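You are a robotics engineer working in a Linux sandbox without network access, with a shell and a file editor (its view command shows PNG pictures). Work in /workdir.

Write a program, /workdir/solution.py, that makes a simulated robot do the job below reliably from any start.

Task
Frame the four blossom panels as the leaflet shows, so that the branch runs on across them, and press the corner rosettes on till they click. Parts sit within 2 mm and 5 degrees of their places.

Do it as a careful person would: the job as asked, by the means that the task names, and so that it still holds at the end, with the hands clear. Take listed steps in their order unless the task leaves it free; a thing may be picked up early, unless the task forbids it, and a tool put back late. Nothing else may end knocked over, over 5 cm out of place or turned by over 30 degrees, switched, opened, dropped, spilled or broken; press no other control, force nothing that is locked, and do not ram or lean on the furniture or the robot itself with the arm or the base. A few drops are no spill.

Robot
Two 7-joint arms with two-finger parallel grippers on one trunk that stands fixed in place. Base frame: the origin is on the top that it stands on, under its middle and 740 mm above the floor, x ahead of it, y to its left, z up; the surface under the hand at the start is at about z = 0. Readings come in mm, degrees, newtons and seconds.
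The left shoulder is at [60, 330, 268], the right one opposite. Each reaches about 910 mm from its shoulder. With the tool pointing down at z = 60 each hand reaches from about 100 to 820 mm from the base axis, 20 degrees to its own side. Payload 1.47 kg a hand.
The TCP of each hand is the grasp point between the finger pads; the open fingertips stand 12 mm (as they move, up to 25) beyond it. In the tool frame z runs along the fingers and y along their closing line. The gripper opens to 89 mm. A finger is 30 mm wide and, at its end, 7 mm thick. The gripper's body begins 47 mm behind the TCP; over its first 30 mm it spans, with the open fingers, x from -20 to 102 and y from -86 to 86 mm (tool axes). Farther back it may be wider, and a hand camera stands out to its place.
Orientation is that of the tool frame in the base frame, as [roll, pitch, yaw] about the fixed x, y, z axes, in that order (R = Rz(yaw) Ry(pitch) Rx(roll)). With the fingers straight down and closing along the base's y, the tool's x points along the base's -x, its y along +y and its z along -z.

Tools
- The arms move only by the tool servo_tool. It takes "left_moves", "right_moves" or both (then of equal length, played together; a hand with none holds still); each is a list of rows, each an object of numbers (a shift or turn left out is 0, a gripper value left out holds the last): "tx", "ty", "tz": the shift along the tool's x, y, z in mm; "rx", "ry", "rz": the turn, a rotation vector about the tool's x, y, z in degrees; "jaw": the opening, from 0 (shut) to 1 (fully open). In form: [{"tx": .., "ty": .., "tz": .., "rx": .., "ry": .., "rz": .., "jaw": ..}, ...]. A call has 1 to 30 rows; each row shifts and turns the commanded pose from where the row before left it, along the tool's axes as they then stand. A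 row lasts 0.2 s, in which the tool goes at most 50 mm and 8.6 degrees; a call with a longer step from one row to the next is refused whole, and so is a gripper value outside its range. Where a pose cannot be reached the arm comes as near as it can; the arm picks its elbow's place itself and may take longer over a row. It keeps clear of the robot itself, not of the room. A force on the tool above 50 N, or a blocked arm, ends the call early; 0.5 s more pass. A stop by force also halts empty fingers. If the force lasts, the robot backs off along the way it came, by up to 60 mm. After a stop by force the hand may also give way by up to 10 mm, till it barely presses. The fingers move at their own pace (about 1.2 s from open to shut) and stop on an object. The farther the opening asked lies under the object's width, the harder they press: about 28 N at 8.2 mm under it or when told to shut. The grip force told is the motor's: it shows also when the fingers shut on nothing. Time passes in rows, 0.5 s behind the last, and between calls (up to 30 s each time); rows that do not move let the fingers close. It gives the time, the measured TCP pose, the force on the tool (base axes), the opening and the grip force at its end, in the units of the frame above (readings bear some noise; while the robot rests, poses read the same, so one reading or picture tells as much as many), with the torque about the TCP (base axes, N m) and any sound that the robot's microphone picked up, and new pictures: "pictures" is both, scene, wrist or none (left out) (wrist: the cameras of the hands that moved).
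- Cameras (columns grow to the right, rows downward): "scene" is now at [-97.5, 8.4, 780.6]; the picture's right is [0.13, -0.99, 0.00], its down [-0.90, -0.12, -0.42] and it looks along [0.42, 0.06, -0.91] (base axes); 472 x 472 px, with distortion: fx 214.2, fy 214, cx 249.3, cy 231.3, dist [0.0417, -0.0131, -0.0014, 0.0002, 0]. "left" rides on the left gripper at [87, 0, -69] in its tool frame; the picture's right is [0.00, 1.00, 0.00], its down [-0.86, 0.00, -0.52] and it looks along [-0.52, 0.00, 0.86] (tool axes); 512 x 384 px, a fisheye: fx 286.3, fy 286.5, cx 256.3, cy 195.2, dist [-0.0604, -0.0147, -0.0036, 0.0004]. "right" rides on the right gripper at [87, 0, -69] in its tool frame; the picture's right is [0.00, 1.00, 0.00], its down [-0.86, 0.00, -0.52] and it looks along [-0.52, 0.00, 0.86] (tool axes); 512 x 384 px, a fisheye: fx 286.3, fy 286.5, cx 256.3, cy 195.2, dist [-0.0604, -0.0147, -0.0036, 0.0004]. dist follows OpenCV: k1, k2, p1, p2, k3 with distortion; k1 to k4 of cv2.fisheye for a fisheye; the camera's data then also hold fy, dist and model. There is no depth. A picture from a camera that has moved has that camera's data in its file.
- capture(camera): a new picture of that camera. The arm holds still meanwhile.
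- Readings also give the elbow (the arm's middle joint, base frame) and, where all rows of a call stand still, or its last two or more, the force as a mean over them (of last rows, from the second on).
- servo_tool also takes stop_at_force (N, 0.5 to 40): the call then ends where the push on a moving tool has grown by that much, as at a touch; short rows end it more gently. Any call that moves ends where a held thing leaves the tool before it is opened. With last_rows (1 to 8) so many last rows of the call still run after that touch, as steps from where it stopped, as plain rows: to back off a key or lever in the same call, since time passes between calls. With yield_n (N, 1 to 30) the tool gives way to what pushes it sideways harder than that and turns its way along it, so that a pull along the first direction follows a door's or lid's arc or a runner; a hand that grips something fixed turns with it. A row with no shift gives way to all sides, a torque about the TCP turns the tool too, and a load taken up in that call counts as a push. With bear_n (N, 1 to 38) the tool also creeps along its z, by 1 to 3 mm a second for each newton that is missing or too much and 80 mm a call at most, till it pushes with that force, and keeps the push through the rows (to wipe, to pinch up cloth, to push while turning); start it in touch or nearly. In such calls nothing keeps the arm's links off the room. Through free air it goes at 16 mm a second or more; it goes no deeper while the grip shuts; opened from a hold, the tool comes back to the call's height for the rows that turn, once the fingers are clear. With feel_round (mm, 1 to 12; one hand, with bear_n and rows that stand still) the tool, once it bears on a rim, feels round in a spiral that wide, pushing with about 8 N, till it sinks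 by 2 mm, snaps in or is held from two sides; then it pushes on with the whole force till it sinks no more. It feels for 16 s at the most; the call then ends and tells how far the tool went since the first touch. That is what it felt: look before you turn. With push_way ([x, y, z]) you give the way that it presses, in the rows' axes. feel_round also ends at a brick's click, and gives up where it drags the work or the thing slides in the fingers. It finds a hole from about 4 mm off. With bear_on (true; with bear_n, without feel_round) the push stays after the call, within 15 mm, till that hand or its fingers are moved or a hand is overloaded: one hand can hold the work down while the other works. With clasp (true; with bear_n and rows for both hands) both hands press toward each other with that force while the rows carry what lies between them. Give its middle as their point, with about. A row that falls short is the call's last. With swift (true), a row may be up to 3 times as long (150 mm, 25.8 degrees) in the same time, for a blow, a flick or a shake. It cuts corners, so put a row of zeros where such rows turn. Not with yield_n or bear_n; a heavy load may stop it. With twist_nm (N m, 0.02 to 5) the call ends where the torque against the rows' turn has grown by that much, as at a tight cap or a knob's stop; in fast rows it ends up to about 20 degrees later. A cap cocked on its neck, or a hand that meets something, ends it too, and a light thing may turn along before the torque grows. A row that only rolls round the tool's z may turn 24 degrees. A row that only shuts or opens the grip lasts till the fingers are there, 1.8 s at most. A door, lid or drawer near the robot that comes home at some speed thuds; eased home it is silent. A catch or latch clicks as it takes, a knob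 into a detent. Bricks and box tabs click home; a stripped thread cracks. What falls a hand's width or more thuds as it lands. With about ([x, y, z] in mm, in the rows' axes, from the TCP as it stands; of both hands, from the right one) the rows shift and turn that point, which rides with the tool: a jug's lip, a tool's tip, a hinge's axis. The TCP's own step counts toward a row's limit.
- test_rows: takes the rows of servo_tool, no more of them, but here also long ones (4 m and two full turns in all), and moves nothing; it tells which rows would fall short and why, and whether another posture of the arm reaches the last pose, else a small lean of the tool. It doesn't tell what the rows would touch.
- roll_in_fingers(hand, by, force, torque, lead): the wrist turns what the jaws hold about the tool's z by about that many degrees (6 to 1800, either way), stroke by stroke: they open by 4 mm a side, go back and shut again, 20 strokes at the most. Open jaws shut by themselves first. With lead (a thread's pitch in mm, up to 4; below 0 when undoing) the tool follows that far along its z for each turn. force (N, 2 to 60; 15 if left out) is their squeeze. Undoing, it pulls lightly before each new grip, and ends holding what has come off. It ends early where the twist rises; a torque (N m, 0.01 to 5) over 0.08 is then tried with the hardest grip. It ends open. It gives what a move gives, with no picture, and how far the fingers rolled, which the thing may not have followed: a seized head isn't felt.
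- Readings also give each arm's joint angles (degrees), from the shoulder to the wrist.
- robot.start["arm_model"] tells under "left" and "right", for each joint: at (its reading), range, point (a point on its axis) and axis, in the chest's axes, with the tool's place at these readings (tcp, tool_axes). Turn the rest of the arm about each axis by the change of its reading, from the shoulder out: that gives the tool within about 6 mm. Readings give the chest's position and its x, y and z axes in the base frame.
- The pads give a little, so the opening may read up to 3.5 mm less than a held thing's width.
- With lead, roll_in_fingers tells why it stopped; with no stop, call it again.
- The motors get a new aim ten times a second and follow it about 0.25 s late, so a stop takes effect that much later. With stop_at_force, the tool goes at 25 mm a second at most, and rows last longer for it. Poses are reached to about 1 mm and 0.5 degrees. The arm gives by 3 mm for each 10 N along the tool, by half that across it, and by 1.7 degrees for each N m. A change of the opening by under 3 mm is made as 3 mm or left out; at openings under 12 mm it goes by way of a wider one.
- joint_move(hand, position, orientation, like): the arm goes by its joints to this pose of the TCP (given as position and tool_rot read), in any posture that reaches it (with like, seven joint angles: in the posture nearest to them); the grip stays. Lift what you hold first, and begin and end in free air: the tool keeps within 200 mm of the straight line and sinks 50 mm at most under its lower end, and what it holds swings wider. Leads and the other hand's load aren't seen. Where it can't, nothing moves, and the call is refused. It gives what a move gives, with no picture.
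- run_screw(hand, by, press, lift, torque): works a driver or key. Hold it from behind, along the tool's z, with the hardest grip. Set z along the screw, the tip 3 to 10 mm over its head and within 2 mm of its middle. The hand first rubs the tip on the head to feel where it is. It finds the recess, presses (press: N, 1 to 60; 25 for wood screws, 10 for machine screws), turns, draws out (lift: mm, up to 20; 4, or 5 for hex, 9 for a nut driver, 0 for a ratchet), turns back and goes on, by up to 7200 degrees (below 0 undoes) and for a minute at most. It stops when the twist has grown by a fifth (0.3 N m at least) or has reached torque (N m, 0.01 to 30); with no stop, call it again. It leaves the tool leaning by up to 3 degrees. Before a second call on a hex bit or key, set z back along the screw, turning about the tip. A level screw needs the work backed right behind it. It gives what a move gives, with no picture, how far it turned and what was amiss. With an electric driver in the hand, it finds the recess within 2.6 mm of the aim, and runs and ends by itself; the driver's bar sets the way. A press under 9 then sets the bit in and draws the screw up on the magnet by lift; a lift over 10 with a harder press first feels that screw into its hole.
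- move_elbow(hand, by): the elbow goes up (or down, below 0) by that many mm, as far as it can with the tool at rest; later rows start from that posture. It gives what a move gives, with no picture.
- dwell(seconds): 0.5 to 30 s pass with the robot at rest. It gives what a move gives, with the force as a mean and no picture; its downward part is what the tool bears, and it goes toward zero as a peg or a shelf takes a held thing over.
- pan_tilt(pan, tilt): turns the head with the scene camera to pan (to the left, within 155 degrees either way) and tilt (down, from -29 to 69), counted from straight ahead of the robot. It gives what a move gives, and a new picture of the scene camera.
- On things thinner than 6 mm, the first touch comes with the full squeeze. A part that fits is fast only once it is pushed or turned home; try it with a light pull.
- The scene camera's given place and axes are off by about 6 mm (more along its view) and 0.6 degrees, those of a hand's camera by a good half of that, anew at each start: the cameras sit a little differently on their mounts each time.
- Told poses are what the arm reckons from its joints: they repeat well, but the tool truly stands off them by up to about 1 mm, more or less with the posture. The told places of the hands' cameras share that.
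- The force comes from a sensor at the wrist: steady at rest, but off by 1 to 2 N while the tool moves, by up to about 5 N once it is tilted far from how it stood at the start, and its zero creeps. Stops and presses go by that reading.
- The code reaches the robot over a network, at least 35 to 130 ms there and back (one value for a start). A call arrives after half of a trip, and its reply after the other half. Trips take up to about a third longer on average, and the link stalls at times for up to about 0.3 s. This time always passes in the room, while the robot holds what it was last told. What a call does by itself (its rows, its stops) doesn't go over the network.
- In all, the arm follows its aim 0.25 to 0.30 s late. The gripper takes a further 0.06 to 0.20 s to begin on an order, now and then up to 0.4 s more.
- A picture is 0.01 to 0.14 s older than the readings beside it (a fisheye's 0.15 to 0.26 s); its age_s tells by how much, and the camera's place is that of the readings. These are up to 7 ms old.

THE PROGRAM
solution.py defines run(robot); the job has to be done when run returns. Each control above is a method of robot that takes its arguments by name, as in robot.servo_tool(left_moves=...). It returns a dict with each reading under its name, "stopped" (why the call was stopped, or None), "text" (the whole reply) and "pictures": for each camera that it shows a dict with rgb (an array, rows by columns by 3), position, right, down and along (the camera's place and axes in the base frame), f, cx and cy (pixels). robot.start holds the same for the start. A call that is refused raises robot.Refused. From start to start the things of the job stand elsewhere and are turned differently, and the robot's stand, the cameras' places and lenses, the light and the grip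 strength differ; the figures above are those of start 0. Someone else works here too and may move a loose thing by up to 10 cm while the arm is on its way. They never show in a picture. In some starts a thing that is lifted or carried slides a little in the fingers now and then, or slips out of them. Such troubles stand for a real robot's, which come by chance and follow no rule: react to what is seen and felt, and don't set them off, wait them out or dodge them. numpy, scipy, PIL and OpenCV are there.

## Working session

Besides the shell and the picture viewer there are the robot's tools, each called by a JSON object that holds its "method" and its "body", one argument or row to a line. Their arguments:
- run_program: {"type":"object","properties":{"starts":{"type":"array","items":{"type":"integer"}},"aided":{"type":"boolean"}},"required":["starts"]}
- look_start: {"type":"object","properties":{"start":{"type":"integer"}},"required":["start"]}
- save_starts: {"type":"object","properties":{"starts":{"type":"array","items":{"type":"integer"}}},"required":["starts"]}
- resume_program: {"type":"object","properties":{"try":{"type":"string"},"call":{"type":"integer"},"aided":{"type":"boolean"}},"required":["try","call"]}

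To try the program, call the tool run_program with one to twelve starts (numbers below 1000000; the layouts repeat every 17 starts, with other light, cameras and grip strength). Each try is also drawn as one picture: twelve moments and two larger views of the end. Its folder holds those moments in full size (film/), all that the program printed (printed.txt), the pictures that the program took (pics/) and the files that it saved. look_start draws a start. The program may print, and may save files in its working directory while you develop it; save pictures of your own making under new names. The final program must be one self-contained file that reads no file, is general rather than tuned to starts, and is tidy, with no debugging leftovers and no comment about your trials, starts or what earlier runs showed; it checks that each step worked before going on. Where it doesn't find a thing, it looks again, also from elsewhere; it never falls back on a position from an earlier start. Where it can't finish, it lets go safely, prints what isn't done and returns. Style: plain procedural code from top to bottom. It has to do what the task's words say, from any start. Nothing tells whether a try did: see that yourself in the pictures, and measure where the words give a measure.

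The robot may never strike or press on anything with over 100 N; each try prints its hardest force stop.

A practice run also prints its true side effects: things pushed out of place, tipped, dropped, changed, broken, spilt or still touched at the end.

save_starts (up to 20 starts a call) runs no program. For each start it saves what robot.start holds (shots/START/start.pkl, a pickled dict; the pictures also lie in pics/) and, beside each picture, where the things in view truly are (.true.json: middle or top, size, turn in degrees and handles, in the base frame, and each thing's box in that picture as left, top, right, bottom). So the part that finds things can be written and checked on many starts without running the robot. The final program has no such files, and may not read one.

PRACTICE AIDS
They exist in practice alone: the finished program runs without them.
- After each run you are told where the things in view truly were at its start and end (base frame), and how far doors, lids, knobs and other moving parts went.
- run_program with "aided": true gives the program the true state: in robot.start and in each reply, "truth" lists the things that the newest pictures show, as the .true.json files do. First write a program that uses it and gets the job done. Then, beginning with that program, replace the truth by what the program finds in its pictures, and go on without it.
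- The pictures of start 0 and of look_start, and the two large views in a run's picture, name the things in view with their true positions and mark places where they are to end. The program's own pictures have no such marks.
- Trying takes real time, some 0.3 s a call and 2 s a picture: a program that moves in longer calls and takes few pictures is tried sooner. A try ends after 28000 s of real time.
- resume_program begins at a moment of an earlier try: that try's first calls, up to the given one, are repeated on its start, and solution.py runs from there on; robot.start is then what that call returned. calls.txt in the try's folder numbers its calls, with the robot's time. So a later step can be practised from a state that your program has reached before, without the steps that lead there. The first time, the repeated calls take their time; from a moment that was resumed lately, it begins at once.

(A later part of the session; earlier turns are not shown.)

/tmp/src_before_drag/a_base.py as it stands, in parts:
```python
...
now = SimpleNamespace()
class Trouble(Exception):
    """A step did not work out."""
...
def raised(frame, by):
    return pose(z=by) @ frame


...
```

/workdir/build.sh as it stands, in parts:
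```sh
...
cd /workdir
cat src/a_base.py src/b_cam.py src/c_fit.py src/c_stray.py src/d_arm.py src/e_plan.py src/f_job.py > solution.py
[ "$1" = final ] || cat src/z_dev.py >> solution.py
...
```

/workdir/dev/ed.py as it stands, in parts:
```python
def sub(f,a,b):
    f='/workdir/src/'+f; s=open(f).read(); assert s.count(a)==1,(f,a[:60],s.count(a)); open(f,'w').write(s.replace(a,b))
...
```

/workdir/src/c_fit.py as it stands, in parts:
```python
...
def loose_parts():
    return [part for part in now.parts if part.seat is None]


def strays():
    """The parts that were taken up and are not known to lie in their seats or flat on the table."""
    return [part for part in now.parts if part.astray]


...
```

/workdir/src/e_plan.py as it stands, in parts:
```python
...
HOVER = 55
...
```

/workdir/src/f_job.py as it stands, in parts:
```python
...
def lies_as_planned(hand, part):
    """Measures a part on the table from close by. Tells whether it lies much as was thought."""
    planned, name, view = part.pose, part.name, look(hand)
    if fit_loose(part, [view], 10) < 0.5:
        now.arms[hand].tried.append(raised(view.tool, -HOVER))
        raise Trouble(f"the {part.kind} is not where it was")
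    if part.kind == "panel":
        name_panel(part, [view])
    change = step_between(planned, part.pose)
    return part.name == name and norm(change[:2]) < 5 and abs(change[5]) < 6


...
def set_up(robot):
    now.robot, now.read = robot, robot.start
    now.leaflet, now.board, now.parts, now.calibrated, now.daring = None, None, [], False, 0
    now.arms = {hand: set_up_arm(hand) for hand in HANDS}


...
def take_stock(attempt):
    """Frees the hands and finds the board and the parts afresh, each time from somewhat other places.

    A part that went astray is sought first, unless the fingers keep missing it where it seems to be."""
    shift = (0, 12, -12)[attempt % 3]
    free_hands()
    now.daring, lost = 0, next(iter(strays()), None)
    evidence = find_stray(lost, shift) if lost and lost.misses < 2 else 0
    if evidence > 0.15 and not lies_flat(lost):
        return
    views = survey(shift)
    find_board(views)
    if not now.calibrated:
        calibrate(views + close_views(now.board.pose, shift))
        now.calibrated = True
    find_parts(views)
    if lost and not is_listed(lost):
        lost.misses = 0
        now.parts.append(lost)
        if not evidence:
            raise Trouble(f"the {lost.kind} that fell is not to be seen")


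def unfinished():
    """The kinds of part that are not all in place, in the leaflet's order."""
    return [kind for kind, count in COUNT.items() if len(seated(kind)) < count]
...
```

```bash
cd /workdir; cat src/a_base.py src/c_stray.py
```

```text
"""Frames the four blossom panels: panels, long mouldings, short mouldings, rosettes.

Lengths are in mm and angles in degrees. A pose is a 4 x 4 matrix. A part's own frame has its
origin in the middle of its underside and x along its length.
"""
from contextlib import suppress
from itertools import islice, product
from types import SimpleNamespace

import cv2
import numpy as np
from numpy.linalg import inv, norm
from scipy.ndimage import gaussian_filter1d, map_coordinates
from scipy.spatial.transform import Rotation

HANDS = ("left", "right")
OTHER = {"left": "right", "right": "left"}
OUTWARD = {"left": 1, "right": -1}

# What the program knows at present: the last readings, the arms and the things on the table.
now = SimpleNamespace()


class Trouble(Exception):
    """A step did not work out."""


# ---------------------------------------------------------------- poses and solids

def pose(x=0.0, y=0.0, z=0.0, yaw=0.0, pitch=0.0, roll=0.0):
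    matrix = np.eye(4)
    matrix[:3, :3] = Rotation.from_euler("xyz", [roll, pitch, yaw], degrees=True).as_matrix()
    matrix[:3, 3] = x, y, z
    return matrix


def from_step(step):
    """The pose for a shift and a rotation vector."""
    matrix = np.eye(4)
    matrix[:3, :3] = cv2.Rodrigues(np.radians(step[3:6]))[0]
    matrix[:3, 3] = step[:3]
    return matrix


def step_between(start, end):
    """Shift and rotation vector from one pose to another, in the axes of the first."""
    change = inv(start) @ end
    return np.r_[change[:3, 3], Rotation.from_matrix(change[:3, :3]).as_rotvec(degrees=True)]


def carried(frame, points):
    return np.asarray(points, float) @ frame[:3, :3].T + frame[:3, 3]


def raised(frame, by):
    return pose(z=by) @ frame


def yaw_of(frame):
    return np.degrees(np.arctan2(frame[1, 0], frame[0, 0]))


def wrapped(angle):
    return (angle + 180) % 360 - 180


def unit(vectors):
    return vectors / (norm(vectors, axis=-1, keepdims=True) + 1e-12)


def prism(outline, low, high):
    """An upright convex prism, as ten planes (outward normal and offset), some of them repeated."""
    outline = np.asarray(outline, float)
    along = unit(np.roll(outline, -1, 0) - outline)
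    normals = np.c_[along[:, 1], -along[:, 0]]
    sides = np.c_[normals, np.zeros(len(outline)), -(normals * outline).sum(1)]
    return np.resize(np.vstack([sides, [0, 0, 1, -high], [0, 0, -1, low]]), (10, 4))


def oblong(x0, x1, y0, y1):
    (x0, x1), (y0, y1) = sorted((x0, x1)), sorted((y0, y1))
    return [(x0, y0), (x1, y0), (x1, y1), (x0, y1)]


def octagon(radius, x=0.0, y=0.0):
    """An octagon with flats toward x and y; the radius is that of its corners."""
    angles = np.radians(np.arange(22.5, 360, 45))
    return np.c_[x + radius * np.cos(angles), y + radius * np.sin(angles)]


def solids_at(frame, prisms):
    return np.array([prism(*shape) for shape in prisms]).reshape(-1, 10, 4) @ inv(frame)


def distance_to(solids, points):
    """Roughly how far each point is from the nearest solid; never more than it truly is."""
    return (np.tensordot(points, solids[..., :3], (-1, -1)) + solids[..., 3]).max(-1).min(-1, initial=np.inf)


def ray_lengths(solids, eye, rays):
    """How far each ray goes till it meets each solid (infinite where it misses)."""
    rate = np.tensordot(rays, solids[..., :3], (-1, -1)) + 1e-12
    reach = -(solids[..., :3] @ eye + solids[..., 3]) / rate
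    enter = np.where(rate < 0, reach, 0).max(-1)
    leave = np.where(rate > 0, reach, np.inf).min(-1)
    return np.where(enter < leave, enter, np.inf)


# ---------------------------------------------------------------- the kit

POCKET = (46.6, 140.6)
POCKET_X = (-93, -31, 31, 93)
POCKET_FLOOR, BOARD_TOP, FRAME_TOP, PEG_TOP, ROSETTE_TOP = 9, 12, 32, 40, 47
PEG_X, PEG_Y = 134, 88
CORNERS = list(product((-PEG_X, PEG_X), (-PEG_Y, PEG_Y)))

# The leaflet's picture: the panels from left to right, with the middles of their blossoms.
BLOSSOMS = {
    "white": [(54, -12), (15.5, 3)],
    "pink": [(33, -8), (0.5, 10), (-58, -8)],
    "red": [(62, 8), (44, -10), (-19, 7), (-44, -10)],
    "blue": [(39, 9), (-7, -8), (-27, 11), (-48, -8), (-67, 8)],
}

# Each kind of thing as prisms (outline, low, high), and its length and width.
PRISMS = {
    "panel": [(oblong(-70, 70, -23, 23), 0, 15.7)],
    "long": [(oblong(-121.5, 121.5, -12, 12), 0, 17.7)]
            + [(oblong(s * 121, s * 146, -12, 12), 0, 10) for s in (-1, 1)],
    "short": [(oblong(-76, 76, -12, 12), 0, 17.7)]
             + [(oblong(s * 75.5, s * 100, -12, 12), 10, 20) for s in (-1, 1)],
    "rosette": [(octagon(13.4), 0, 8), (octagon(11.3), 7.5, 11)],
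    "board": [(oblong(-146, 146, -100, 100), 0, POCKET_FLOOR)]
             + [(oblong(-146, 146, s * 71.5, s * 100), 8, BOARD_TOP) for s in (-1, 1)]
             + [(oblong(s * 117.5, s * 146, -99, 99), 8, BOARD_TOP) for s in (-1, 1)]
             + [(oblong(x - 6.5, x + 6.5, -99, 99), 8, BOARD_TOP) for x in (-62, 0, 62)],
}
# What is not gold on a part: the blossoms and a rosette's jewel.
TRIM = {name: [(octagon(11.8, *middle), 15, 18.5) for middle in middles] for name, middles in BLOSSOMS.items()}
TRIM["rosette"] = [(octagon(5), 10, 14.5)]
FLUTES = {"long": [(oblong(-115, 115, -8, 8), 15, 21)], "short": [(oblong(-70, 70, -8, 8), 15, 21)]}
PEGS = [(octagon(4.5, x, y), BOARD_TOP, PEG_TOP) for x, y in CORNERS]
SIZE = {"panel": (140, 46), "long": (292, 24), "short": (200, 24), "rosette": (24, 24),
        "board": (292, 200), "leaflet": (420, 193)}
THICKNESS = {"panel": 15.7, "long": 20, "short": 20, "rosette": 11}
LEAFLET_HEIGHT = 265

# The parts in the leaflet's order, and how many there are of each.
COUNT = {"panel": 4, "long": 2, "short": 2, "rosette": 4}


# ---------------------------------------------------------------- finding a part that has fallen on something

# Pictures are laid out on a level sheet of cells round the place, at this height.
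SHEET_HEIGHT, SHEET_CELL, SHEET_CELLS = 25, 2, 260
# The ways in which a part may come to rest, as pitch and roll; the first is upright.
RESTS = {"panel": [(0, 0), (0, 90), (0, -90), (180, 0)], "rosette": [(0, 0), (90, 0), (160, 0)],
         "long": [(0, 0), (0, 90), (0, -90), (0, 180)], "short": [(0, 0), (0, 90), (0, -90), (0, 180)]}


def width_of(part):
    """How wide a part is, as it lies."""
    return THICKNESS[part.kind] if abs(part.rest[1]) == 90 else SIZE[part.kind][1]


def first_met(part, eye, cells, hiding):
    """Along the rays through these cells: the height of the first thing other than the part, and if it is gold."""
    others = [other for other in now.parts if other is not part]
    gold = [solids_at(other.pose, PRISMS[other.kind]) for other in others]
    plain = [solids_at(other.pose, TRIM[other.name]) for other in others if other.name in TRIM]
    plain += [solids_at(now.board.pose, PRISMS["board"]), solids_at(pose(z=8), GROUND), *hiding]
    lengths = np.array([ray_lengths(solids, eye, cells - eye).min(-1) for solids in gold + plain])
    return eye[2] + lengths.min(0) * (SHEET_HEIGHT - eye[2]), lengths.argmin(0) < len(gold)


def sheet_of(view, part, cells):
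    """What a view shows on the sheet, and what it would show without the part.

    `shown` is 1 for gold, -1 for any other colour and 0 where that is unclear; `striped` is likewise."""
    eye, picture = camera_of(view)[:3, 3], smoothed(view.lens)
    pixels, seen = project(view.lens, camera_of(view), cells)
    seen &= ((cells > cells[0]) & (cells < cells[-1]))[:, :2].all(1)
    seen &= inside_edge(eye + (cells - eye) * eye[2] / (eye[2] - SHEET_HEIGHT)) > 25
    rgb = sample(picture, pixels)
    red, blue = np.moveaxis(tint_of(rgb) - now.arms[view.hand].table_tint, -1, 0)
    shown = np.clip(np.minimum(red - 0.2, -0.22 - blue) / 0.15, -1, 1)
    shown[np.where(shown > 0, rgb[..., 0] < 40, rgb[..., 0] > GLARE)] = 0
    shown[red > 1.1] = -1
    light = np.log(picture + 10)
    ripple = cv2.GaussianBlur(abs(light - cv2.GaussianBlur(light, (0, 0), 1.5)), (0, 0), 1.5)
    striped = np.minimum(sample(ripple, pixels)[..., 0] / 0.011 - 1, 1)
    hiding = solids_at(now.board.pose, PEGS), finger_solids(view), now.tall - (0, 0, 0, 6), now.leaflet - (0, 0, 0, 20)
    heights, gold = first_met(part, eye, cells, hiding)
    return SimpleNamespace(eye=eye, shown=shown, striped=striped, gold=gold, heights=np.where(seen, heights, np.inf))


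def skin(part):
    """Small patches of a part's surface: their places from its middle, and their normals times their areas."""
    size = np.array([*SIZE[part.kind], THICKNESS[part.kind]])
    counts = np.ceil(size / (size.prod() / 500) ** (1 / 3)).astype(int)
    cell, solids = size / counts, solids_at(pose(z=-size[2] / 2), PRISMS[part.kind])
    centres = (np.array(list(np.ndindex(*counts))) + 0.5) * cell - size / 2
    centres = centres[distance_to(solids, centres) < 0.1]
    patches = [(centre + way * cell / 2, way * cell.prod() / cell) for way in np.vstack([np.eye(3), -np.eye(3)])
               for centre in centres[distance_to(solids, centres + way * cell) > 0.1]]
    points, areas = np.moveaxis(patches, 1, 0)
    return points + np.random.default_rng(0).uniform(-0.5, 0.5, points.shape) * cell * (areas == 0), areas


def middle_height(part, turn):
    """How high a part's middle is when it rests on the table, turned like this."""
    return -carried(turn, skin(part)[0])[:, 2].min()


def jewel_redness(middle, views):
    """How red the pictures are where a rosette would have its jewel if its middle were at this pose."""
    points, redness = carried(middle, list(product((-2, 0, 2), (-2, 0, 2), (6, 8)))), 0
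    for view in views:
        pixels, seen = project(view.lens, camera_of(view), points)
        tint = sample(view.tint, pixels) - now.arms[view.hand].table_tint
        redness += seen @ np.maximum(tint.sum(1) - 0.5, 0)
    return redness


def locate(part, place, views, spread, least):
    """Finds how a part lies, on whatever it has come down on, by trying many poses about a place.

    The best pose is the lowest that accounts for where the pictures show gold and where they do not;
    the first rounds are lenient about the latter, so that a rough guess already does better than none.
    Returns how much it accounts for; if that is less than `least`, 0, and the part is left as it was."""
    span = (np.arange(SHEET_CELLS) - SHEET_CELLS / 2) * SHEET_CELL
    cells = np.array(list(product(place[0, 3] + span, place[1, 3] + span, [SHEET_HEIGHT])))
    ground = first_met(part, np.r_[place[:2, 3], 1e5], cells, [])[0]
    sheets = [sheet_of(view, part, cells) for view in views]
    body, areas = skin(part)
    underside = pose(z=-THICKNESS[part.kind] / 2)
    gold = distance_to(solids_at(underside, TRIM.get(part.name, [])), body) > 0
    fluted = distance_to(solids_at(underside, FLUTES.get(part.kind, [])), body) < 0

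    def cell_at(xy):
        return np.clip(np.rint((xy - cells[0, :2]) / SHEET_CELL), 0, SHEET_CELLS - 1).astype(int) @ (SHEET_CELLS, 1)

    def judge(poses, strictness):
        """Sets the poses onto what lies under them; gives what each explains and what share of it fits."""
        turns = Rotation.from_euler("xyz", poses[:, :2:-1], degrees=True).as_matrix().transpose(0, 2, 1)
        points = body @ turns + poses[:, None, :3]
        sunk = (ground[cell_at(points[..., :2])] + 0.5 - points[..., 2]).max(1)
        lift = np.clip(0, sunk, sunk + 12)
        poses[:, 2] += lift
        points[..., 2] += lift[:, None]
        gain, fitting, clear = 0, 0, 1
        for sheet in sheets:
            rays = points - sheet.eye
            at = cell_at(sheet.eye[:2] + rays[..., :2] * (SHEET_HEIGHT - sheet.eye[2]) / rays[..., 2:])
            facing = np.maximum(unit((turns @ (sheet.eye - poses[:, :3])[..., None])[..., 0]) @ areas.T, 0)
            shown = np.maximum(sheet.shown[at], -strictness) * (points[..., 2] > sheet.heights[at] - 1) * facing
            weight = (1.0 * gold - sheet.gold[at]) * (1 + 0.5 * fluted * sheet.striped[at])
            gain += (shown * weight).sum(1) / np.prod(SIZE[part.kind]) / len(sheets)
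            fitting, clear = fitting + np.maximum(shown * (2 * gold - 1), 0).sum(1), clear + abs(shown).sum(1)
        return gain, fitting / clear

    dice, found = np.random.default_rng(0), []
    for rest in RESTS[part.kind]:
        poses = np.r_[place[:2, 3], 0, yaw_of(place), rest] + dice.normal(size=(6000, 6)) * [1, 1, 0, 1, 0, 0] * spread
        poses[::2, 3] += 180
        for scale in np.geomspace(1.5, 0.08, 14):
            gain, share = np.hstack([judge(some, 0.3 / scale) for some in np.array_split(poses, 8)])
            merit = gain - 0.0005 * poses[:, 2] - abs(poses[:, 4:] - rest) @ (0.0005, 0.002) - 0.01 * any(rest)
            order = np.argsort(-merit)
            best = poses[order[0]]
            nudges = dice.normal((0, 0, -0.5, 0, 0, 0), 1, (960, 6)) * [5, 5, 6, 4, 4, 6]
            poses = poses[order[:60]].repeat(16, 0) + scale * nudges
            poses[0] = best
            poses[1::8, 3] += 180
            poses[:, 4:] = rest + np.clip(poses[:, 4:] - rest, -40, 40)
        if part.kind == "rosette" and rest == (0, 0):
            merit *= 1.25 if jewel_redness(pose(*best), views) > 5 else 0.75
        if part.kind == "rosette" and rest == (90, 0):
            best = max(best, best + (0, 0, 0, 180, 0, 0), key=lambda way: jewel_redness(pose(*way), views))
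        found.append((merit[order[0]], gain[order[0]], share[order[0]], rest, best))
    _, gain, share, rest, best = max(found, key=lambda result: result[0])
    if gain < least or share < 0.65:
        return 0
    tumble = pose(0, 0, 0, 0, *rest)
    part.pose = pose(*best) @ tumble.T @ pose(z=-middle_height(part, tumble))
    part.fallen, part.rest = True, rest
    if part.kind == "rosette" and any(rest):
        part.pose = pose(*best[:2], part.pose[2, 3] * (part.pose[2, 3] > 5), best[3])
    return gain


def stray_gold(part, views):
    """The place nearest to a part where gold plainly shows that no other thing accounts for; None if none does."""
    cells, gold, _ = table_maps(views)
    gold[inside_edge(cells) < 30] = 0
    for other in now.parts + [now.board]:
        gold[covered(cells, other, 10) & (other is not part)] = 0
    gold = cv2.GaussianBlur(gold, (0, 0), 8 / CELL)
    places, gold = cells[gold > 0.25], gold[gold > 0.25]
    if not len(places):
        return None
    merit = np.minimum(gold, 0.5) - norm(places - part.pose[:3, 3], axis=1) / 2000
    return pose(*places[merit.argmax(), :2], yaw=yaw_of(part.pose))
```

```bash
cd /workdir; cat src/e_plan.py; sed -n 200,358p src/c_fit.py
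```

```text
# ---------------------------------------------------------------- planning a transfer

HOVER = 55
GRIP_HEIGHT = {"panel": 6.5, "long": 11, "short": 11, "rosette": 2}
# Where along a part to grip it so that the camera sees its near end; the best place first.
SIGHTED_SHIFTS = {"panel": (-16, -2, 14, 32), "long": (57, 68, 82), "short": (14, 27, 43, 60), "rosette": (0,)}
BLIND_SHIFTS = {"panel": (50, -34, -50), "long": (20, -20, -60, 100), "short": (-25, -55), "rosette": (-8, 8)}
# A panel that lies on its face is taken by one end and tipped over the other.
END_SHIFTS = (-40,)
# A moulding on its face is gripped high so that, tipped, it meets the table before the lower finger does.
# A rosette on its edge may stand in a groove, and then has to be gripped high.
HIGH_GRIPS = {(0, 180): (4.5,), (90, 0): (0, 3, 7, 11)}
PEG_PLAY = 0.6


def free_seats(part):
    """The poses on the board in which this part may still go."""
    if part.kind == "panel":
        seats = [pose(POCKET_X[list(BLOSSOMS).index(part.name)], 0, POCKET_FLOOR, 90)]
    elif part.kind == "long":
        seats = [pose(0, s * (PEG_Y + PEG_PLAY), BOARD_TOP, yaw) for s in (-1, 1) for yaw in (0, 180)]
    elif part.kind == "short":
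        seats = [pose(s * (PEG_X + PEG_PLAY), 0, BOARD_TOP, yaw) for s in (-1, 1) for yaw in (90, 270)]
    else:
        seats = [pose(x, y, FRAME_TOP, yaw) for x, y in CORNERS for yaw in np.arange(22.5, 360, 45)]
    return [seat for seat in seats if all(norm(seat[:2, 3] - done.seat[:2, 3]) > 5 for done in seated(part.kind))]


def is_round(part):
    return part.kind == "rosette" and not any(part.rest)


def grasps(part, awkward):
    """Tool poses in a part's frame, each with a cost. Awkward ones will do only to move it aside."""
    kind, width, face_down = part.kind, width_of(part), part.rest[0] > 90
    turns = range(0, 360, 45 if is_round(part) else 180)
    shifts = SIGHTED_SHIFTS[kind] + (BLIND_SHIFTS[kind] if awkward else ())
    if face_down and kind == "panel":
        shifts = END_SHIFTS
    leans = (0, 15, -12, 30) + ((-24, -32, 42, 52) if awkward else ()) + (67,) * face_down
    raises = HIGH_GRIPS.get(part.rest, (0, 3)) if awkward else (0,)
    for turn, shift, lean, higher in product(turns, shifts, leans, raises):
        cost = abs(lean) / (10 if awkward else 4) + abs(shift - shifts[0]) / 30 + higher - raises[0]
        height = GRIP_HEIGHT[kind] + (SIZE[kind][1] - width) / 2 + higher + 15 * abs(np.sin(np.radians(lean)))
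        if kind == "rosette":
            corner = min(1 + 15 * np.cos(np.radians(lean)), 11)
            shift = np.clip(shift * (abs(lean) < 20) + lean / 2.5, -corner, corner)
        tips = pose(yaw=turn) @ pose(shift, 0, height, pitch=-lean) @ FINGERS_DOWN
        yield tips @ pose(z=-finger_length(width)), cost


def strain(hand, tools):
    """How hard these tool poses are for an arm; infinite where they are plainly out of its reach."""
    wrist = tools[..., :3, 3] - 247 * tools[..., :3, 2] - [*now.arms[hand].foot, 268]
    radius = norm(wrist[..., :2], axis=-1)
    bearing = np.arctan2(wrist[..., 1], wrist[..., 0])
    turn = wrapped(np.degrees(np.arctan2(tools[..., 1, 0], tools[..., 0, 0]) - bearing))
    possible = (radius > 190) & (abs(norm(wrist, axis=-1) - 488) < 252) & (abs(turn) < 165)
    lean = np.degrees(np.arccos(np.clip(-tools[..., 2, 2], -1, 1)))
    return np.where(possible, ((radius - 450) / 230) ** 4 + (turn / 150) ** 4 + (lean / 54) ** 8, np.inf)


def low_things(but):
    """The board and the parts, with room for flutes and blossoms."""
    solids = [solids_at(now.board.pose, PRISMS["board"] + PEGS)]
    solids += [solids_at(part.pose, [(outline, low, high + 2.5) for outline, low, high in PRISMS[part.kind]])
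               for part in now.parts if part is not but]
    return np.vstack(solids)


def lowest_fingertip(tool, gap):
    return carried(tool, [(x, 0, finger_length(gap)) for x in (-15, 15)])[:, 2].min()


def body_height(tool, gap):
    """How high the lowest point of the gripper's body is."""
    balls = hand_balls(gap)
    body = balls_at(tool, balls[balls[:, 2] < -40])
    return (body[:, 2] - body[:, 3]).min()


def leans_far(tool):
    """Such a hand needs more room, as its body and the forearm come down beside it."""
    return tool[2, 2] > -0.7


def body_gap(things, tool, gap):
    """How far the gripper's body is from these things."""
    balls = hand_balls(gap)
    body = balls_at(tool, balls[balls[:, 2] < -40])
    return (distance_to(things, body[:, :3]) - body[:, 3]).min() - 12 * leans_far(tool)


def opening_for(hand, part, tool):
    """How far to open to take a part with the tool at this pose; None where there is no room."""
    things = low_things(part)
    for gap, margin in ((width_of(part) + 15, 3), (width_of(part) + 8, 1)):
        fingers = balls_at(tool, np.array([
            (x, side * (gap / 2 + radius), finger_length(gap) - back, radius) for x in (-11.5, -4, 4, 11.5)
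            for side in (-1, 1) for back, radius in ((3, 3.5), (11, 3.5), (25, 7))]))
        room = min((distance_to(things, fingers[:, :3]) - fingers[:, 3]).min(), body_gap(things, tool, gap))
        if (room > margin and body_height(tool, gap) > 15
                and clearance(hand, [tool, raised(tool, HOVER)], hand_balls(gap)) >= 4 + 40 * leans_far(tool)):
            return gap
    return None


def hover_over(target):
    return raised(target, HOVER + (3 - target[2, 3] if target[2, 2] > 0.8 else 20))


def way_up(part, tool):
    """The way on which a tool lifts a part; one that lies at an arm's foot is drawn away from it first."""
    outline = carried(part.pose, EDGES[part.kind][:, 0])[:, :2]
    away = min((point - arm.foot for point in outline for arm in now.arms.values()), key=norm)
    clear = pose(*unit(away) * max(FOOT_RADIUS + 25 - norm(away), 0), 4) @ tool
    return line(tool, clear, 8) + line(clear, raised(clear, HOVER - 4), 15)


def rehearse(hand, part, grasp, gap, target):
    """Goes through a transfer in the model and asks the robot. Returns the stage that fails, if any."""
    empty = hand_balls(gap)
    loaded = np.vstack([empty, load_balls(part.kind, inv(grasp))])
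    over_part, at_part = raised(part.pose, HOVER) @ grasp, part.pose @ grasp
    over_target, at_target = hover_over(target) @ grasp, target @ grasp
    cramped = leans_far(at_target) and body_gap(low_things(part), at_target, gap) < 3
    if cramped or clearance(hand, [over_target, at_target], loaded) < 4 + 40 * leans_far(at_target):
        return "room"
    park(OTHER[hand])
    legs, joints, start = [], joint_angles(hand), now.arms[hand].aim
    for stage, over, at, up, balls in (("take", over_part, at_part, way_up(part, at_part), empty),
                                       ("put", over_target, at_target, line(at_target, over_target), loaded)):
        way = next(free_ways(hand, joints, start, over, balls, spare=3), None)
        dip = line(over, at) + up
        track = way and joints_along(hand, way[1], dip)
        if not track or clearance(hand, dip, empty, track) < 0:
            return stage
        legs, joints, start = legs + way[0] + [line(over, at), up], track[-1], up[-1]
        if not in_reach(hand, legs):
            return stage
    return None


def alike(tools, others):
    """For each pose, how many of the others are much the same."""
    apart = (tools[..., None, :3, :] - np.reshape(others, (-1, 4, 4))[:, :3]) * [60, 60, 60, 1]
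    return (norm(apart, axis=(-2, -1)) < 22).sum(-1)


def plan_transfer(part, targets, costs, awkward):
    """The easiest way that works to bring a part to one of these poses; None if there is none.

    What has been tried before, and is needed again because it failed, counts as less easy."""
    if not len(targets):
        return None
    takes, table = [], []
    for (grasp, cost), hand in product(list(grasps(part, awkward)), HANDS):
        tool, tried = part.pose @ grasp, now.arms[hand].tried
        cost += strain(hand, tool) + 0.5 * now.arms[hand].parked + alike(tool, tried)
        gap = np.isfinite(cost) and opening_for(hand, part, tool)
        if gap and body_height(targets[0] @ grasp, gap) > 3 and lowest_fingertip(targets[0] @ grasp, gap) > -3:
            takes.append((hand, grasp, gap))
            cost += gap < width_of(part) + 10
            table.append(cost + costs + strain(hand, targets @ grasp) + alike(targets @ grasp, tried))
    table, effort = np.array(table), 0
    while effort < 150 and np.isfinite(table).any():
        take, index = np.unravel_index(table.argmin(), table.shape)
        hand, grasp, gap = takes[take]
        failed = rehearse(hand, part, grasp, gap, targets[index])
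        if failed is None:
            return SimpleNamespace(hand=hand, grasp=grasp, gap=gap, target=targets[index], seat=None,
                                   cost=table[take, index])
        table[take, slice(None) if failed == "take" else index] = np.inf
        table[take] += 0.1 + 0.5 * (norm((targets - targets[index])[:, :3] * [100, 100, 100, 1], axis=(1, 2)) < 100)
        effort += 0.1 if failed == "room" else 1
    return None


def free_spots(part):
    """Level poses on the table at which a part would lie well clear of all else, and the room round each."""
    length, width = SIZE[part.kind]
    x, y = np.array(now.table_size) / 2 - 32
    places = np.array([now.table @ pose(*at) for at in product(np.arange(-x, x, 35), np.arange(-y, y, 35))])
    turns = [pose(yaw=yaw) for yaw in range(0, 45 if is_round(part) else 360, 30)]
    spots = (places[:, None] @ turns).reshape(-1, 4, 4)
    things, room = low_things(part), np.inf
    for along in np.linspace(-1, 1, length // 30 + 1) * (length - width) / 2:
        points = (spots @ [along, 0, 11, 1])[:, :3]
        room = np.minimum(room, np.minimum(inside_edge(points) - 32, distance_to(things, points) - width / 2))
        free = (room > 28) & (distance_to(now.tall, points) > width / 2 + 75)
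        spots, room = spots[free], room[free]
    return spots, room


def can_hold(hand, tools, balls):
    """Whether an arm could take up these tool poses with its elbow up, clear of what stands fixed."""
    if not np.isfinite(strain(hand, tools[-1])) or clearance(hand, tools, balls) < 4:
        return False
    track = [upright(hand, tool) for tool in tools]
    return all(joints is not None for joints in track) and clearance(hand, tools, balls, track, other_arm=False) >= 5


def can_seat(hand, kind, grasp, seat):
    """Whether a hand could hold a part at its seat with this grasp."""
    target = now.board.pose @ seat
    loaded = np.vstack([hand_balls(SIZE[kind][1] + 8), load_balls(kind, inv(grasp))])
    return can_hold(hand, [hover_over(target) @ grasp, target @ grasp], loaded)


def plan_righting(part):
    """A transfer after which a tumbled part is let go turned back so far that it may tip upright.

    Where there is no room for that even when daring, the part is only moved to where there is more."""
    pitch, roll = part.rest
    tumble, turn = pose(pitch=pitch, roll=roll), pose(pitch=-0.62 * pitch, roll=-min(0.56 * roll, 57))
    height = middle_height(part, turn @ tumble) + (6 if pitch else 2)
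    tipped = raised(turn, height) @ pose(z=-middle_height(part, tumble))
    (spots, room), found = free_spots(part), part.pose
    away, cramped = norm(spots[:, :2, 3] - found[:2, 3], axis=1), (np.maximum(120 - room, 0) / 30) ** 2
    choices = [(spots @ tipped, cramped + away / 400)]
    if now.daring:
        onward = np.min([strain(hand, spots @ grasp) + strain(hand, spots @ tipped @ grasp)
                         for (grasp, _), hand in product(grasps(part, True), HANDS)], axis=0)
        hemmed_in = (np.maximum(260 - distance_to(now.tall, spots[:, :3, 3] + (0, 0, 11)), 0) / 60) ** 2
        choices.append((spots, cramped + hemmed_in + onward + 8 * (away < 80)))
    for targets, costs in choices:
        plans = []
        for yaw in range(0, 360, 45) if part.kind == "rosette" and pitch > 90 else [0]:
            part.pose = found @ pose(yaw=yaw)
            plans.append((plan_transfer(part, targets, costs, True), part.pose))
        if any(plan for plan, _ in plans):
            plan, part.pose = min(plans, key=lambda pair: pair[0].cost if pair[0] else np.inf)
            return plan
    return None


def plan_relay(part):
    """A transfer to a free spot from which the part is easy to bring to its seat."""
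    spots = free_spots(part)[0]
    onward = np.full(len(spots), np.inf)
    for (grasp, cost), hand in product(list(grasps(part, False)), HANDS):
        seats = [seat for seat in free_seats(part) if can_seat(hand, part.kind, grasp, seat)]
        if seats:
            cost += strain(hand, now.board.pose @ np.array(seats) @ grasp).min()
            onward = np.minimum(onward, cost + 2 * strain(hand, spots @ grasp))
    onward += norm(spots[:, :2, 3] - part.pose[:2, 3], axis=1) / 400 + 5 * alike(spots, part.pose)
    return plan_transfer(part, spots, onward, True)


def plan_for(part):
    """Straight to the seat, unless it is much easier, or only possible, by way of a spot on the table."""
    if part.astray:
        return plan_righting(part) if any(part.rest) else plan_relay(part)
    plan = plan_transfer(part, now.board.pose @ np.array(free_seats(part)), 0, False)
    if plan:
        plan.seat = inv(now.board.pose) @ plan.target
    if plan is None or plan.cost > 5:
        relay = plan_relay(part)
        if relay and (plan is None or relay.cost + 2 < plan.cost):
            return relay
    return plan


def fingers_on(point, yaw, lean):
    """The tool's pose with the tips of the shut fingers on a point."""
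    return pose(*point, yaw=yaw, pitch=-lean) @ FINGERS_DOWN @ pose(z=-finger_length(0))


def plan_presses(point):
    """Ways in which shut fingers could press on a point, as (cost, hand, path)."""
    options = []
    for hand, lean in product(HANDS, (0, 10, -10, 20, -20)):
        for yaw in (yaw_of(now.arms[hand].aim), *range(0, 360, 30)):
            tool = fingers_on(point, yaw, lean)
            cost = strain(hand, tool) + abs(lean) / 3 + norm(step_between(now.arms[hand].aim, tool)) / 150
            if np.isfinite(cost) and clearance(hand, [tool], hand_balls(0)) > 4:
                options.append((cost, hand, [tool]))
    return options


def ways_into_the_open(part):
    """The shifts along the table after which a part could be taken, each with a cost; the best few."""
    things, choices = np.vstack([low_things(part), now.tall]), []
    outline = carried(part.pose, EDGES[part.kind][:, 0] * [1, 1, 0] + [0, 0, 8])
    for angle, distance in product(np.radians(range(0, 360, 30)), (40, 80)):
        shift = pose(distance * np.cos(angle), distance * np.sin(angle))
        gaps = [distance_to(things, outline + share * shift[:3, 3]).min() for share in np.linspace(0, 1, 9)]
        if min(gaps) < min(gaps[0], 8) - 1 or inside_edge(carried(shift, outline)).min() < 30:
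            continue
        takes = [(cost, hand, shift @ part.pose @ grasp) for (grasp, cost), hand in product(grasps(part, False), HANDS)]
        costs = [cost + strain(hand, tool) for cost, hand, tool in takes if opening_for(hand, part, tool)]
        openness = min(gaps[-1], 60) + min(distance_to(now.tall, carried(shift, outline)).min(), 150)
        choices.append((min(costs + [30]) - openness / 10, shift))
    return sorted(choices, key=lambda choice: choice[0])[:6]


def plan_drags(part):
    """Ways in which shut fingers on a part's top could draw it into the open, as (cost, hand, path).

    They would slide off a rosette's jewel, so there they are set behind it."""
    things, options = np.vstack([low_things(part), solids_at(pose(z=12), GROUND)]), []
    top, leans = carried(part.pose, (0, 0, THICKNESS[part.kind] + 1)), (0, 20, -20, -32, 40, 55)
    for (cost, shift), hand, lean, yaw in product(ways_into_the_open(part), HANDS, leans, range(0, 360, 30)):
        tool = fingers_on(top - 11 * is_round(part) * unit(shift[:3, 3]), yaw, lean) @ pose(15 * np.sign(lean))
        path = [pose(*share * shift[:3, 3]) @ tool for share in np.linspace(0, 1, 11)]
        cost += strain(hand, tool) + abs(lean) / 10 + alike(tool, now.arms[hand].tried)
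        balls = np.vstack([balls_at(on_way, hand_balls(0)) for on_way in path])
        if (np.isfinite(cost) and (distance_to(things, balls[:, :3]) > balls[:, 3]).all()
                and can_hold(hand, path[::5], hand_balls(0))):
            options.append((cost, hand, path))
    return options
def table_maps(views):
    """The table from straight above: the cells' places and how gold and how green each one is."""
    x, y = np.meshgrid(*(np.arange(-size / 2 - 20, size / 2 + 20, CELL) for size in now.table_size))
    cells = carried(now.table, np.dstack([x, y, 0 * x + 10]))
    gold_sum, green_sum, total = 0, 0, 1e-6
    for view in views:
        eye = camera_of(view)[:3, 3]
        pixels, seen = project(view.lens, camera_of(view), cells)
        if now.leaflet is not None:
            seen[seen] = ray_lengths(now.leaflet, eye, cells[seen] - eye)[:, 0] > 1
        tint = cv2.remap(view.tint, pixels.astype(np.float32), None, cv2.INTER_LINEAR)
        gold, green = colours(tint, now.arms[view.hand].table_tint)
        weight = seen * unit(eye - cells)[..., 2] ** 6
        gold_sum, green_sum = gold_sum + weight * gold, green_sum + weight * green
        total = total + weight * np.where(gold | green, 1, 0.1)
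    return cells, np.float32((inside_edge(cells) > 0) * gold_sum / total), np.float32(green_sum / total)


def oblong_scores(image, kind, angles):
    """For each cell, how well a lone oblong of this kind matches the map there, and at which angle."""
    length, width = SIZE[kind]
    span = np.arange(-np.ceil((np.hypot(length, width) / 2 + 20) / CELL), 0)
    span = np.r_[span, 0, -span[::-1]] * CELL
    x, y = np.meshgrid(span, span)
    best, best_angle = np.full(image.shape, -9.0), np.zeros(image.shape)
    for angle in angles:
        cos, sin = np.cos(np.radians(angle)), np.sin(np.radians(angle))
        past_end, past_side = abs(x * cos + y * sin) - length / 2, abs(y * cos - x * sin) - width / 2
        inside = (past_end < 0) & (past_side < 0)
        rim = inside & (np.maximum(past_end, past_side) > -12)
        ends = (past_side < 0) & (abs(past_end - 7) < 5)
        sides = (past_end < 0) & (abs(past_side - 7) < 5)
        kernel = (inside / inside.sum() + rim / rim.sum() - ends / ends.sum() - sides / sides.sum()) / 2
        score = cv2.filter2D(image, -1, np.float32(kernel), borderType=cv2.BORDER_REPLICATE)
        best_angle[score > best] = angle
        best = np.maximum(best, score)
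    return best, best_angle


def covered(cells, item, margin):
    """Which cells lie under a thing or within a margin of it."""
    local = carried(inv(item.pose), cells)[..., :2]
    return (abs(local) < np.array(SIZE[item.kind]) / 2 + margin).all(-1)


def find_oblongs(cells, image, kind, angles, count, least):
    """The best matches for a kind of thing in a map, best first."""
    score, angle = oblong_scores(image, kind, angles)
    found = []
    while len(found) < count and score.max() > least:
        at = np.unravel_index(score.argmax(), score.shape)
        found.append(thing(kind, pose(*cells[at][:2], yaw=yaw_of(now.table) + angle[at])))
        score[covered(cells, found[-1], SIZE[kind][1] / 2 - 2)] = -9
    return found


def blossom_matches(panel, views):
    """How like each of the leaflet's panels this one looks: {(name, turn): correlation}."""
    spots = np.array([(x, y, 17) for x in range(-68, 69, 2) for y in range(-20, 21, 2)], float)
    points, matches = carried(panel.pose, spots), dict.fromkeys(product(BLOSSOMS, (0, 180)), 0.0)
    for view in views:
        eye = camera_of(view)[:3, 3]
        pixels, seen = project(view.lens, camera_of(view), points)
        seen &= ray_lengths(np.vstack([finger_solids(view), now.tall]), eye, points - eye).min(1) > 1
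        seen &= sample(view.lens["rgb"], pixels)[:, 1] < GLARE
        if seen.mean() < 0.3:
            continue
        blueness = sample(view.tint, pixels[seen])[:, 1]
        for name, turn in matches:
            middles = np.cos(np.radians(turn)) * np.array(BLOSSOMS[name])
            petals = norm(spots[seen, None, :2] - middles, axis=2).min(1) < 10
            matches[name, turn] += unit(petals - petals.mean()) @ unit(blueness - blueness.mean()) / len(views)
    return matches


def name_panel(panel, views):
    """Names a panel by its blossoms and turns its frame the way the leaflet has it."""
    matches = blossom_matches(panel, views)
    done = [other.name for other in seated("panel")]
    name, turn = max((match for match in matches if match[0] not in done), key=matches.get)
    if panel.name not in BLOSSOMS or matches[name, turn] > 0.35:
        panel.name, panel.pose = name, panel.pose @ pose(yaw=turn)


def views_of(item, views, count):
    """The views that show a thing best."""
    middle = item.pose[:3, 3]

    def merit(view):
        return visible_edges(view, item)[0].sum() / norm(camera_of(view)[:3, 3] - middle) ** 2

    near = [view for view in views if project(view.lens, camera_of(view), middle)[1]]
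    return sorted(near, key=merit, reverse=True)[:count]


def fit_loose(part, views, reach):
    """Fits a part that lies on the table; for a rosette it tries several turns of its corners."""
    if part.kind != "rosette":
        return fit(part, views, ON_TABLE, reach)
    results, guess = [], part.pose
    for turn in (0, 15, -15):
        part.pose = guess @ pose(yaw=turn)
        quality = fit(part, views, ON_TABLE * [1, 1, 1, 1, 1, 10], reach)
        shifts = np.concatenate([edge_marks(view, part, 2).shift for view in views])
        results.append((np.sum(np.exp(-(shifts / 0.7) ** 2)) / max(len(shifts), 8), quality, part.pose))
    _, quality, found = max(results, key=lambda result: result[0])
    part.pose = found @ pose(yaw=45 * round(wrapped(yaw_of(guess) - yaw_of(found)) / 45))
    return quality


def find_board(views):
    """Finds the board and the leaflet."""
    cells, _, green = table_maps(views)
    boards = find_oblongs(cells, 1 - green, "board", range(0, 180, 2), 1, 0.4)
    if not boards:
        raise Trouble("the board is not to be seen")
    if now.leaflet is None:
        green[covered(cells, boards[0], 8)] = 1
        leaflets = find_oblongs(cells, 1 - green, "leaflet", range(-30, 31), 1, 0.25)
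        if not leaflets:
            raise Trouble("the leaflet is not to be seen")
        now.leaflet = leaflet_solid(leaflets[0].pose)
        now.tall = np.vstack([now.tall, now.leaflet])
    upward = now.table[:3, 1] if now.board is None else now.board.pose[:3, 1]
    now.board = boards[0]
    now.parts = [part for part in now.parts if part.seat is not None]
    put_board(now.board.pose @ pose(yaw=180 * (now.board.pose[:3, 1] @ upward < 0)))
    fit(now.board, views_of(now.board, views, 3), ON_TABLE)


def find_parts(views):
    """Lists the parts that lie flat on the table."""
    cells, gold, _ = table_maps(views)
    gold[covered(cells, now.board, 4)] = 0
    for kind in ("long", "panel", "short", "rosette"):
        for part in now.parts:
            gold[covered(cells, part, 4)] = 0
        missing = COUNT[kind] - len(seated(kind))
        if missing:
            now.parts += find_oblongs(cells, gold, kind, [0] if kind == "rosette" else range(0, 180, 2), missing, 0.45)
    for part in loose_parts():
        best = views_of(part, views, 3)
        if not best or fit_loose(part, best[:2], 6) < 0.4:
            now.parts = [other for other in now.parts if other is not part]
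        elif part.kind == "panel":
            name_panel(part, best)


def loose_parts():
    return [part for part in now.parts if part.seat is None]


def strays():
    """The parts that were taken up and are not known to lie in their seats or flat on the table."""
    return [part for part in now.parts if part.astray]


def seated(kind):
    return [part for part in now.parts if part.kind == kind and part.seat is not None]
```

```bash
cd /workdir; export PYTHONPATH=dev:$PYTHONPATH OMP_NUM_THREADS=1
python3 - <<'E'
from ed import *
sub('f_job.py','''        now.arms[hand].tried.append(raised(view.tool, -HOVER))
        raise Trouble(f"the {part.kind} is not where it was")''','''        now.arms[hand].tried.append(raised(view.tool, -HOVER))
        now.doubts.append(planned)
        raise Trouble(f"the {part.kind} is not where it was")''')
sub('f_job.py','''    now.leaflet, now.board, now.parts, now.calibrated, now.daring = None, None, [], False, 0
''','''    now.leaflet, now.board, now.parts, now.doubts = None, None, [], []
    now.calibrated, now.daring = False, 0
''')
sub('f_job.py','''    A part that went astray is sought first, unless the fingers keep missing it where it seems to be."""''',
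'''    A part that went astray is sought first, unless the fingers keep missing it where it seems to be.
    One that shows from afar but keeps looking wrong from close by is taken to have tumbled."""''')
sub('f_job.py','''            raise Trouble(f"the {lost.kind} that fell is not to be seen")
''','''            raise Trouble(f"the {lost.kind} that fell is not to be seen")
    for part in loose_parts():
        if not strays() and sum(norm((doubt - part.pose)[:2, 3]) < 15 for doubt in now.doubts) > 1:
            part.astray = part.fallen = True
''')
E
cat src/z_dev.py; cat dev/all.sh; ls runs | tail -12
```

```text
# ======================= development logging (not part of the final program)
import pickle, time, traceback, copy
_V, _LOG = [], []
def _say(*a):
    _LOG.append('%5.0f v%d ' % (now.read['clock'], len(_V) - 1) + ' '.join(str(x) for x in a))
def _r(x, n=1): return np.round(np.asarray(x, float), n).tolist()
def _wrap(name, after):
    f = globals()[name]
    def g(*a, **k):
        out = f(*a, **k); after(out, *a, **k); return out
    globals()[name] = g
def _state():
    return dict(board=now.board and now.board.pose.copy(), parts=[copy.copy(p) for p in now.parts], tall=now.tall, mounts={h: a.mount for h, a in now.arms.items()},
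                grips={h: (a.grip, a.load and [p is a.load for p in now.parts].index(True)) for h, a in now.arms.items()})
_wrap('look', lambda v, h: _V.append(dict(hand=h, lens=v.lens, tool=v.tool, gap=v.gap, state=_state(), clock=now.read['clock'], read={k: x for k, x in now.read.items() if k != 'pictures'})))
_fit = fit
def fit(item, views, spread, reach=8, axes=None):
    p = item.pose; q = _fit(item, views, spread, reach, axes)
    if len(views) == 1: _say('   fit', item.name, 'q%.2f' % q, _r(step_between(p, item.pose)))
    return q
_wrap('calibrate', lambda o, v: _say('mounts', len(v), [_r(step_between(CAMERA_MOUNT, now.arms[h].mount), 2) for h in HANDS]))
_wrap('find_parts', lambda o, v: _say('parts', [(p.name, *_r(p.pose[:3, 3], 0), round(yaw_of(p.pose))) for p in now.parts if p.seat is None]))
_wrap('plan_for', lambda p, part: _say('PLAN', part.name, _r(part.pose[:2, 3], 0), p and ('relay' if p.seat is None else 'direct', _r(p.cost), p.hand, 'gap', p.gap, 'shift', _r(norm(p.grasp[:2, 3]), 0), 'pick', _r(to_polar(p.hand, part.pose @ p.grasp)[:5], 0), 'put', _r(to_polar(p.hand, p.target @ p.grasp)[:5], 0))))
_wrap('off_seat', lambda o, part, seat: _say('  off_seat', part.name, _r(o), _r(step_between(now.board.pose @ seat, part.pose))))
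_wrap('line_up', lambda o, h, goal: _say('  line_up', _r(step_between(goal, tool_pose(h) @ now.arms[h].grip), 2)))
_wrap('lower', lambda o, h, by, force: _say('  lower', _r(by), o, now.read[h + '_position'], 'F', now.read[h + '_ft_force'], now.read.get('heard', '')))
_wrap('poise', lambda o, *a: _say('  poise', o[0], _r(to_polar(o[0], o[1][0])), _r((o[1][-1] - o[1][0])[:2, 3])))
_wrap('back_out', lambda o, h: _say('BACKOUT', h, now.read[h + '_position']))
_wrap('fit_part', lambda o, part, *a: _say('DONE', part.name))
_wrap('locate', lambda o, p, pl, v, s, l: _say('LOCATE', p.name, _r(o, 2), p.rest, _r(p.pose[:3, 3]), _r(Rotation.from_matrix(p.pose[:3, :3]).as_euler('xyz', degrees=True)), len(v)))
_wrap('feel', lambda o, h, path, f: f == 15 and _say('  rock', o, now.read[h + '_position'], 'F', now.read[h + '_ft_force']))
_wrap('stray_gold', lambda o, *a: _say('GOLD', o is not None and _r(o[:2, 3])))
_wrap('plan_for', lambda p, part: part.astray and _say('STRAY PLAN', part.name, p and (_r(p.cost), p.hand, 'gap', p.gap, 'grasp', _r(p.grasp[:3, 3], 0), 'pick', _r(to_polar(p.hand, part.pose @ p.grasp), 0), 'put', _r(to_polar(p.hand, p.target @ p.grasp), 0))))
MOST_TROUBLES = 9

_wrap('servo', lambda o, h, rows, **k: (now.read['stopped'] and 'as was asked' not in now.read['stopped'] or now.read.get('heard')) and _say('  !!', h, now.read['stopped'], now.read.get('heard'), now.read[h + '_position'], len(rows)))
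_wrap('set_gap', lambda o, h, g: g == 0 and now.read[h + '_finger_gap'] > 5 and _say('  grip', h))
_wrap('travel', lambda o, h, g: o or _say('  no travel', h, _r(to_polar(h, g), 0)))
_re = straighten
def straighten(h):
    q = joint_angles(h); _re(h)
    if abs(q[2]) > 20: _say('  elbow', h, *q.round().astype(int), '->', *joint_angles(h).round().astype(int), _r(step_between(now.arms[h].aim, tool_pose(h))), now.read['stopped'] or '')
_T = Trouble.__init__
def _ti(self, *a): _T(self, *a); _say('TROUBLE', *a)
Trouble.__init__ = _ti
_run = run
class _Spy:
    def __init__(s, r): s._r = r
    def __getattr__(s, n): return getattr(s._r, n)
    def test_rows(s, **k):
        o = s._r.test_rows(**k)
        if 'fall short' in o['text']: _say('  TEST', list(k), len(list(k.values())[0]), o['text'][:420].replace('\n', ' '))
        return o
def run(robot):
    robot = _Spy(robot)
    t = time.process_time()
    try: _run(robot)
    except Exception: _say(traceback.format_exc()); print(traceback.format_exc()[-700:])
    _say('END cpu %.0f' % (time.process_time() - t), {k: len(seated(k)) for k in COUNT}); print(_LOG[-1])
    open('log.txt', 'w').write('\n'.join(_LOG) + '\n')
    pickle.dump(dict(start=robot.start, views=_V), open('views.pkl', 'wb'))
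(python3 dev/sim.py 0 1 2 3 4 5 6 7 8 > /tmp/a.txt 2>&1 &  python3 dev/sim.py 9 10 11 12 13 14 15 16 > /tmp/b.txt 2>&1; wait); cat /tmp/a.txt /tmp/b.txt
052_start184
053_start184
054_start14
055_start14
056_start14
057_start103
057_start110
057_start117
057_start124
058_start8
059_start3
059_start8
```

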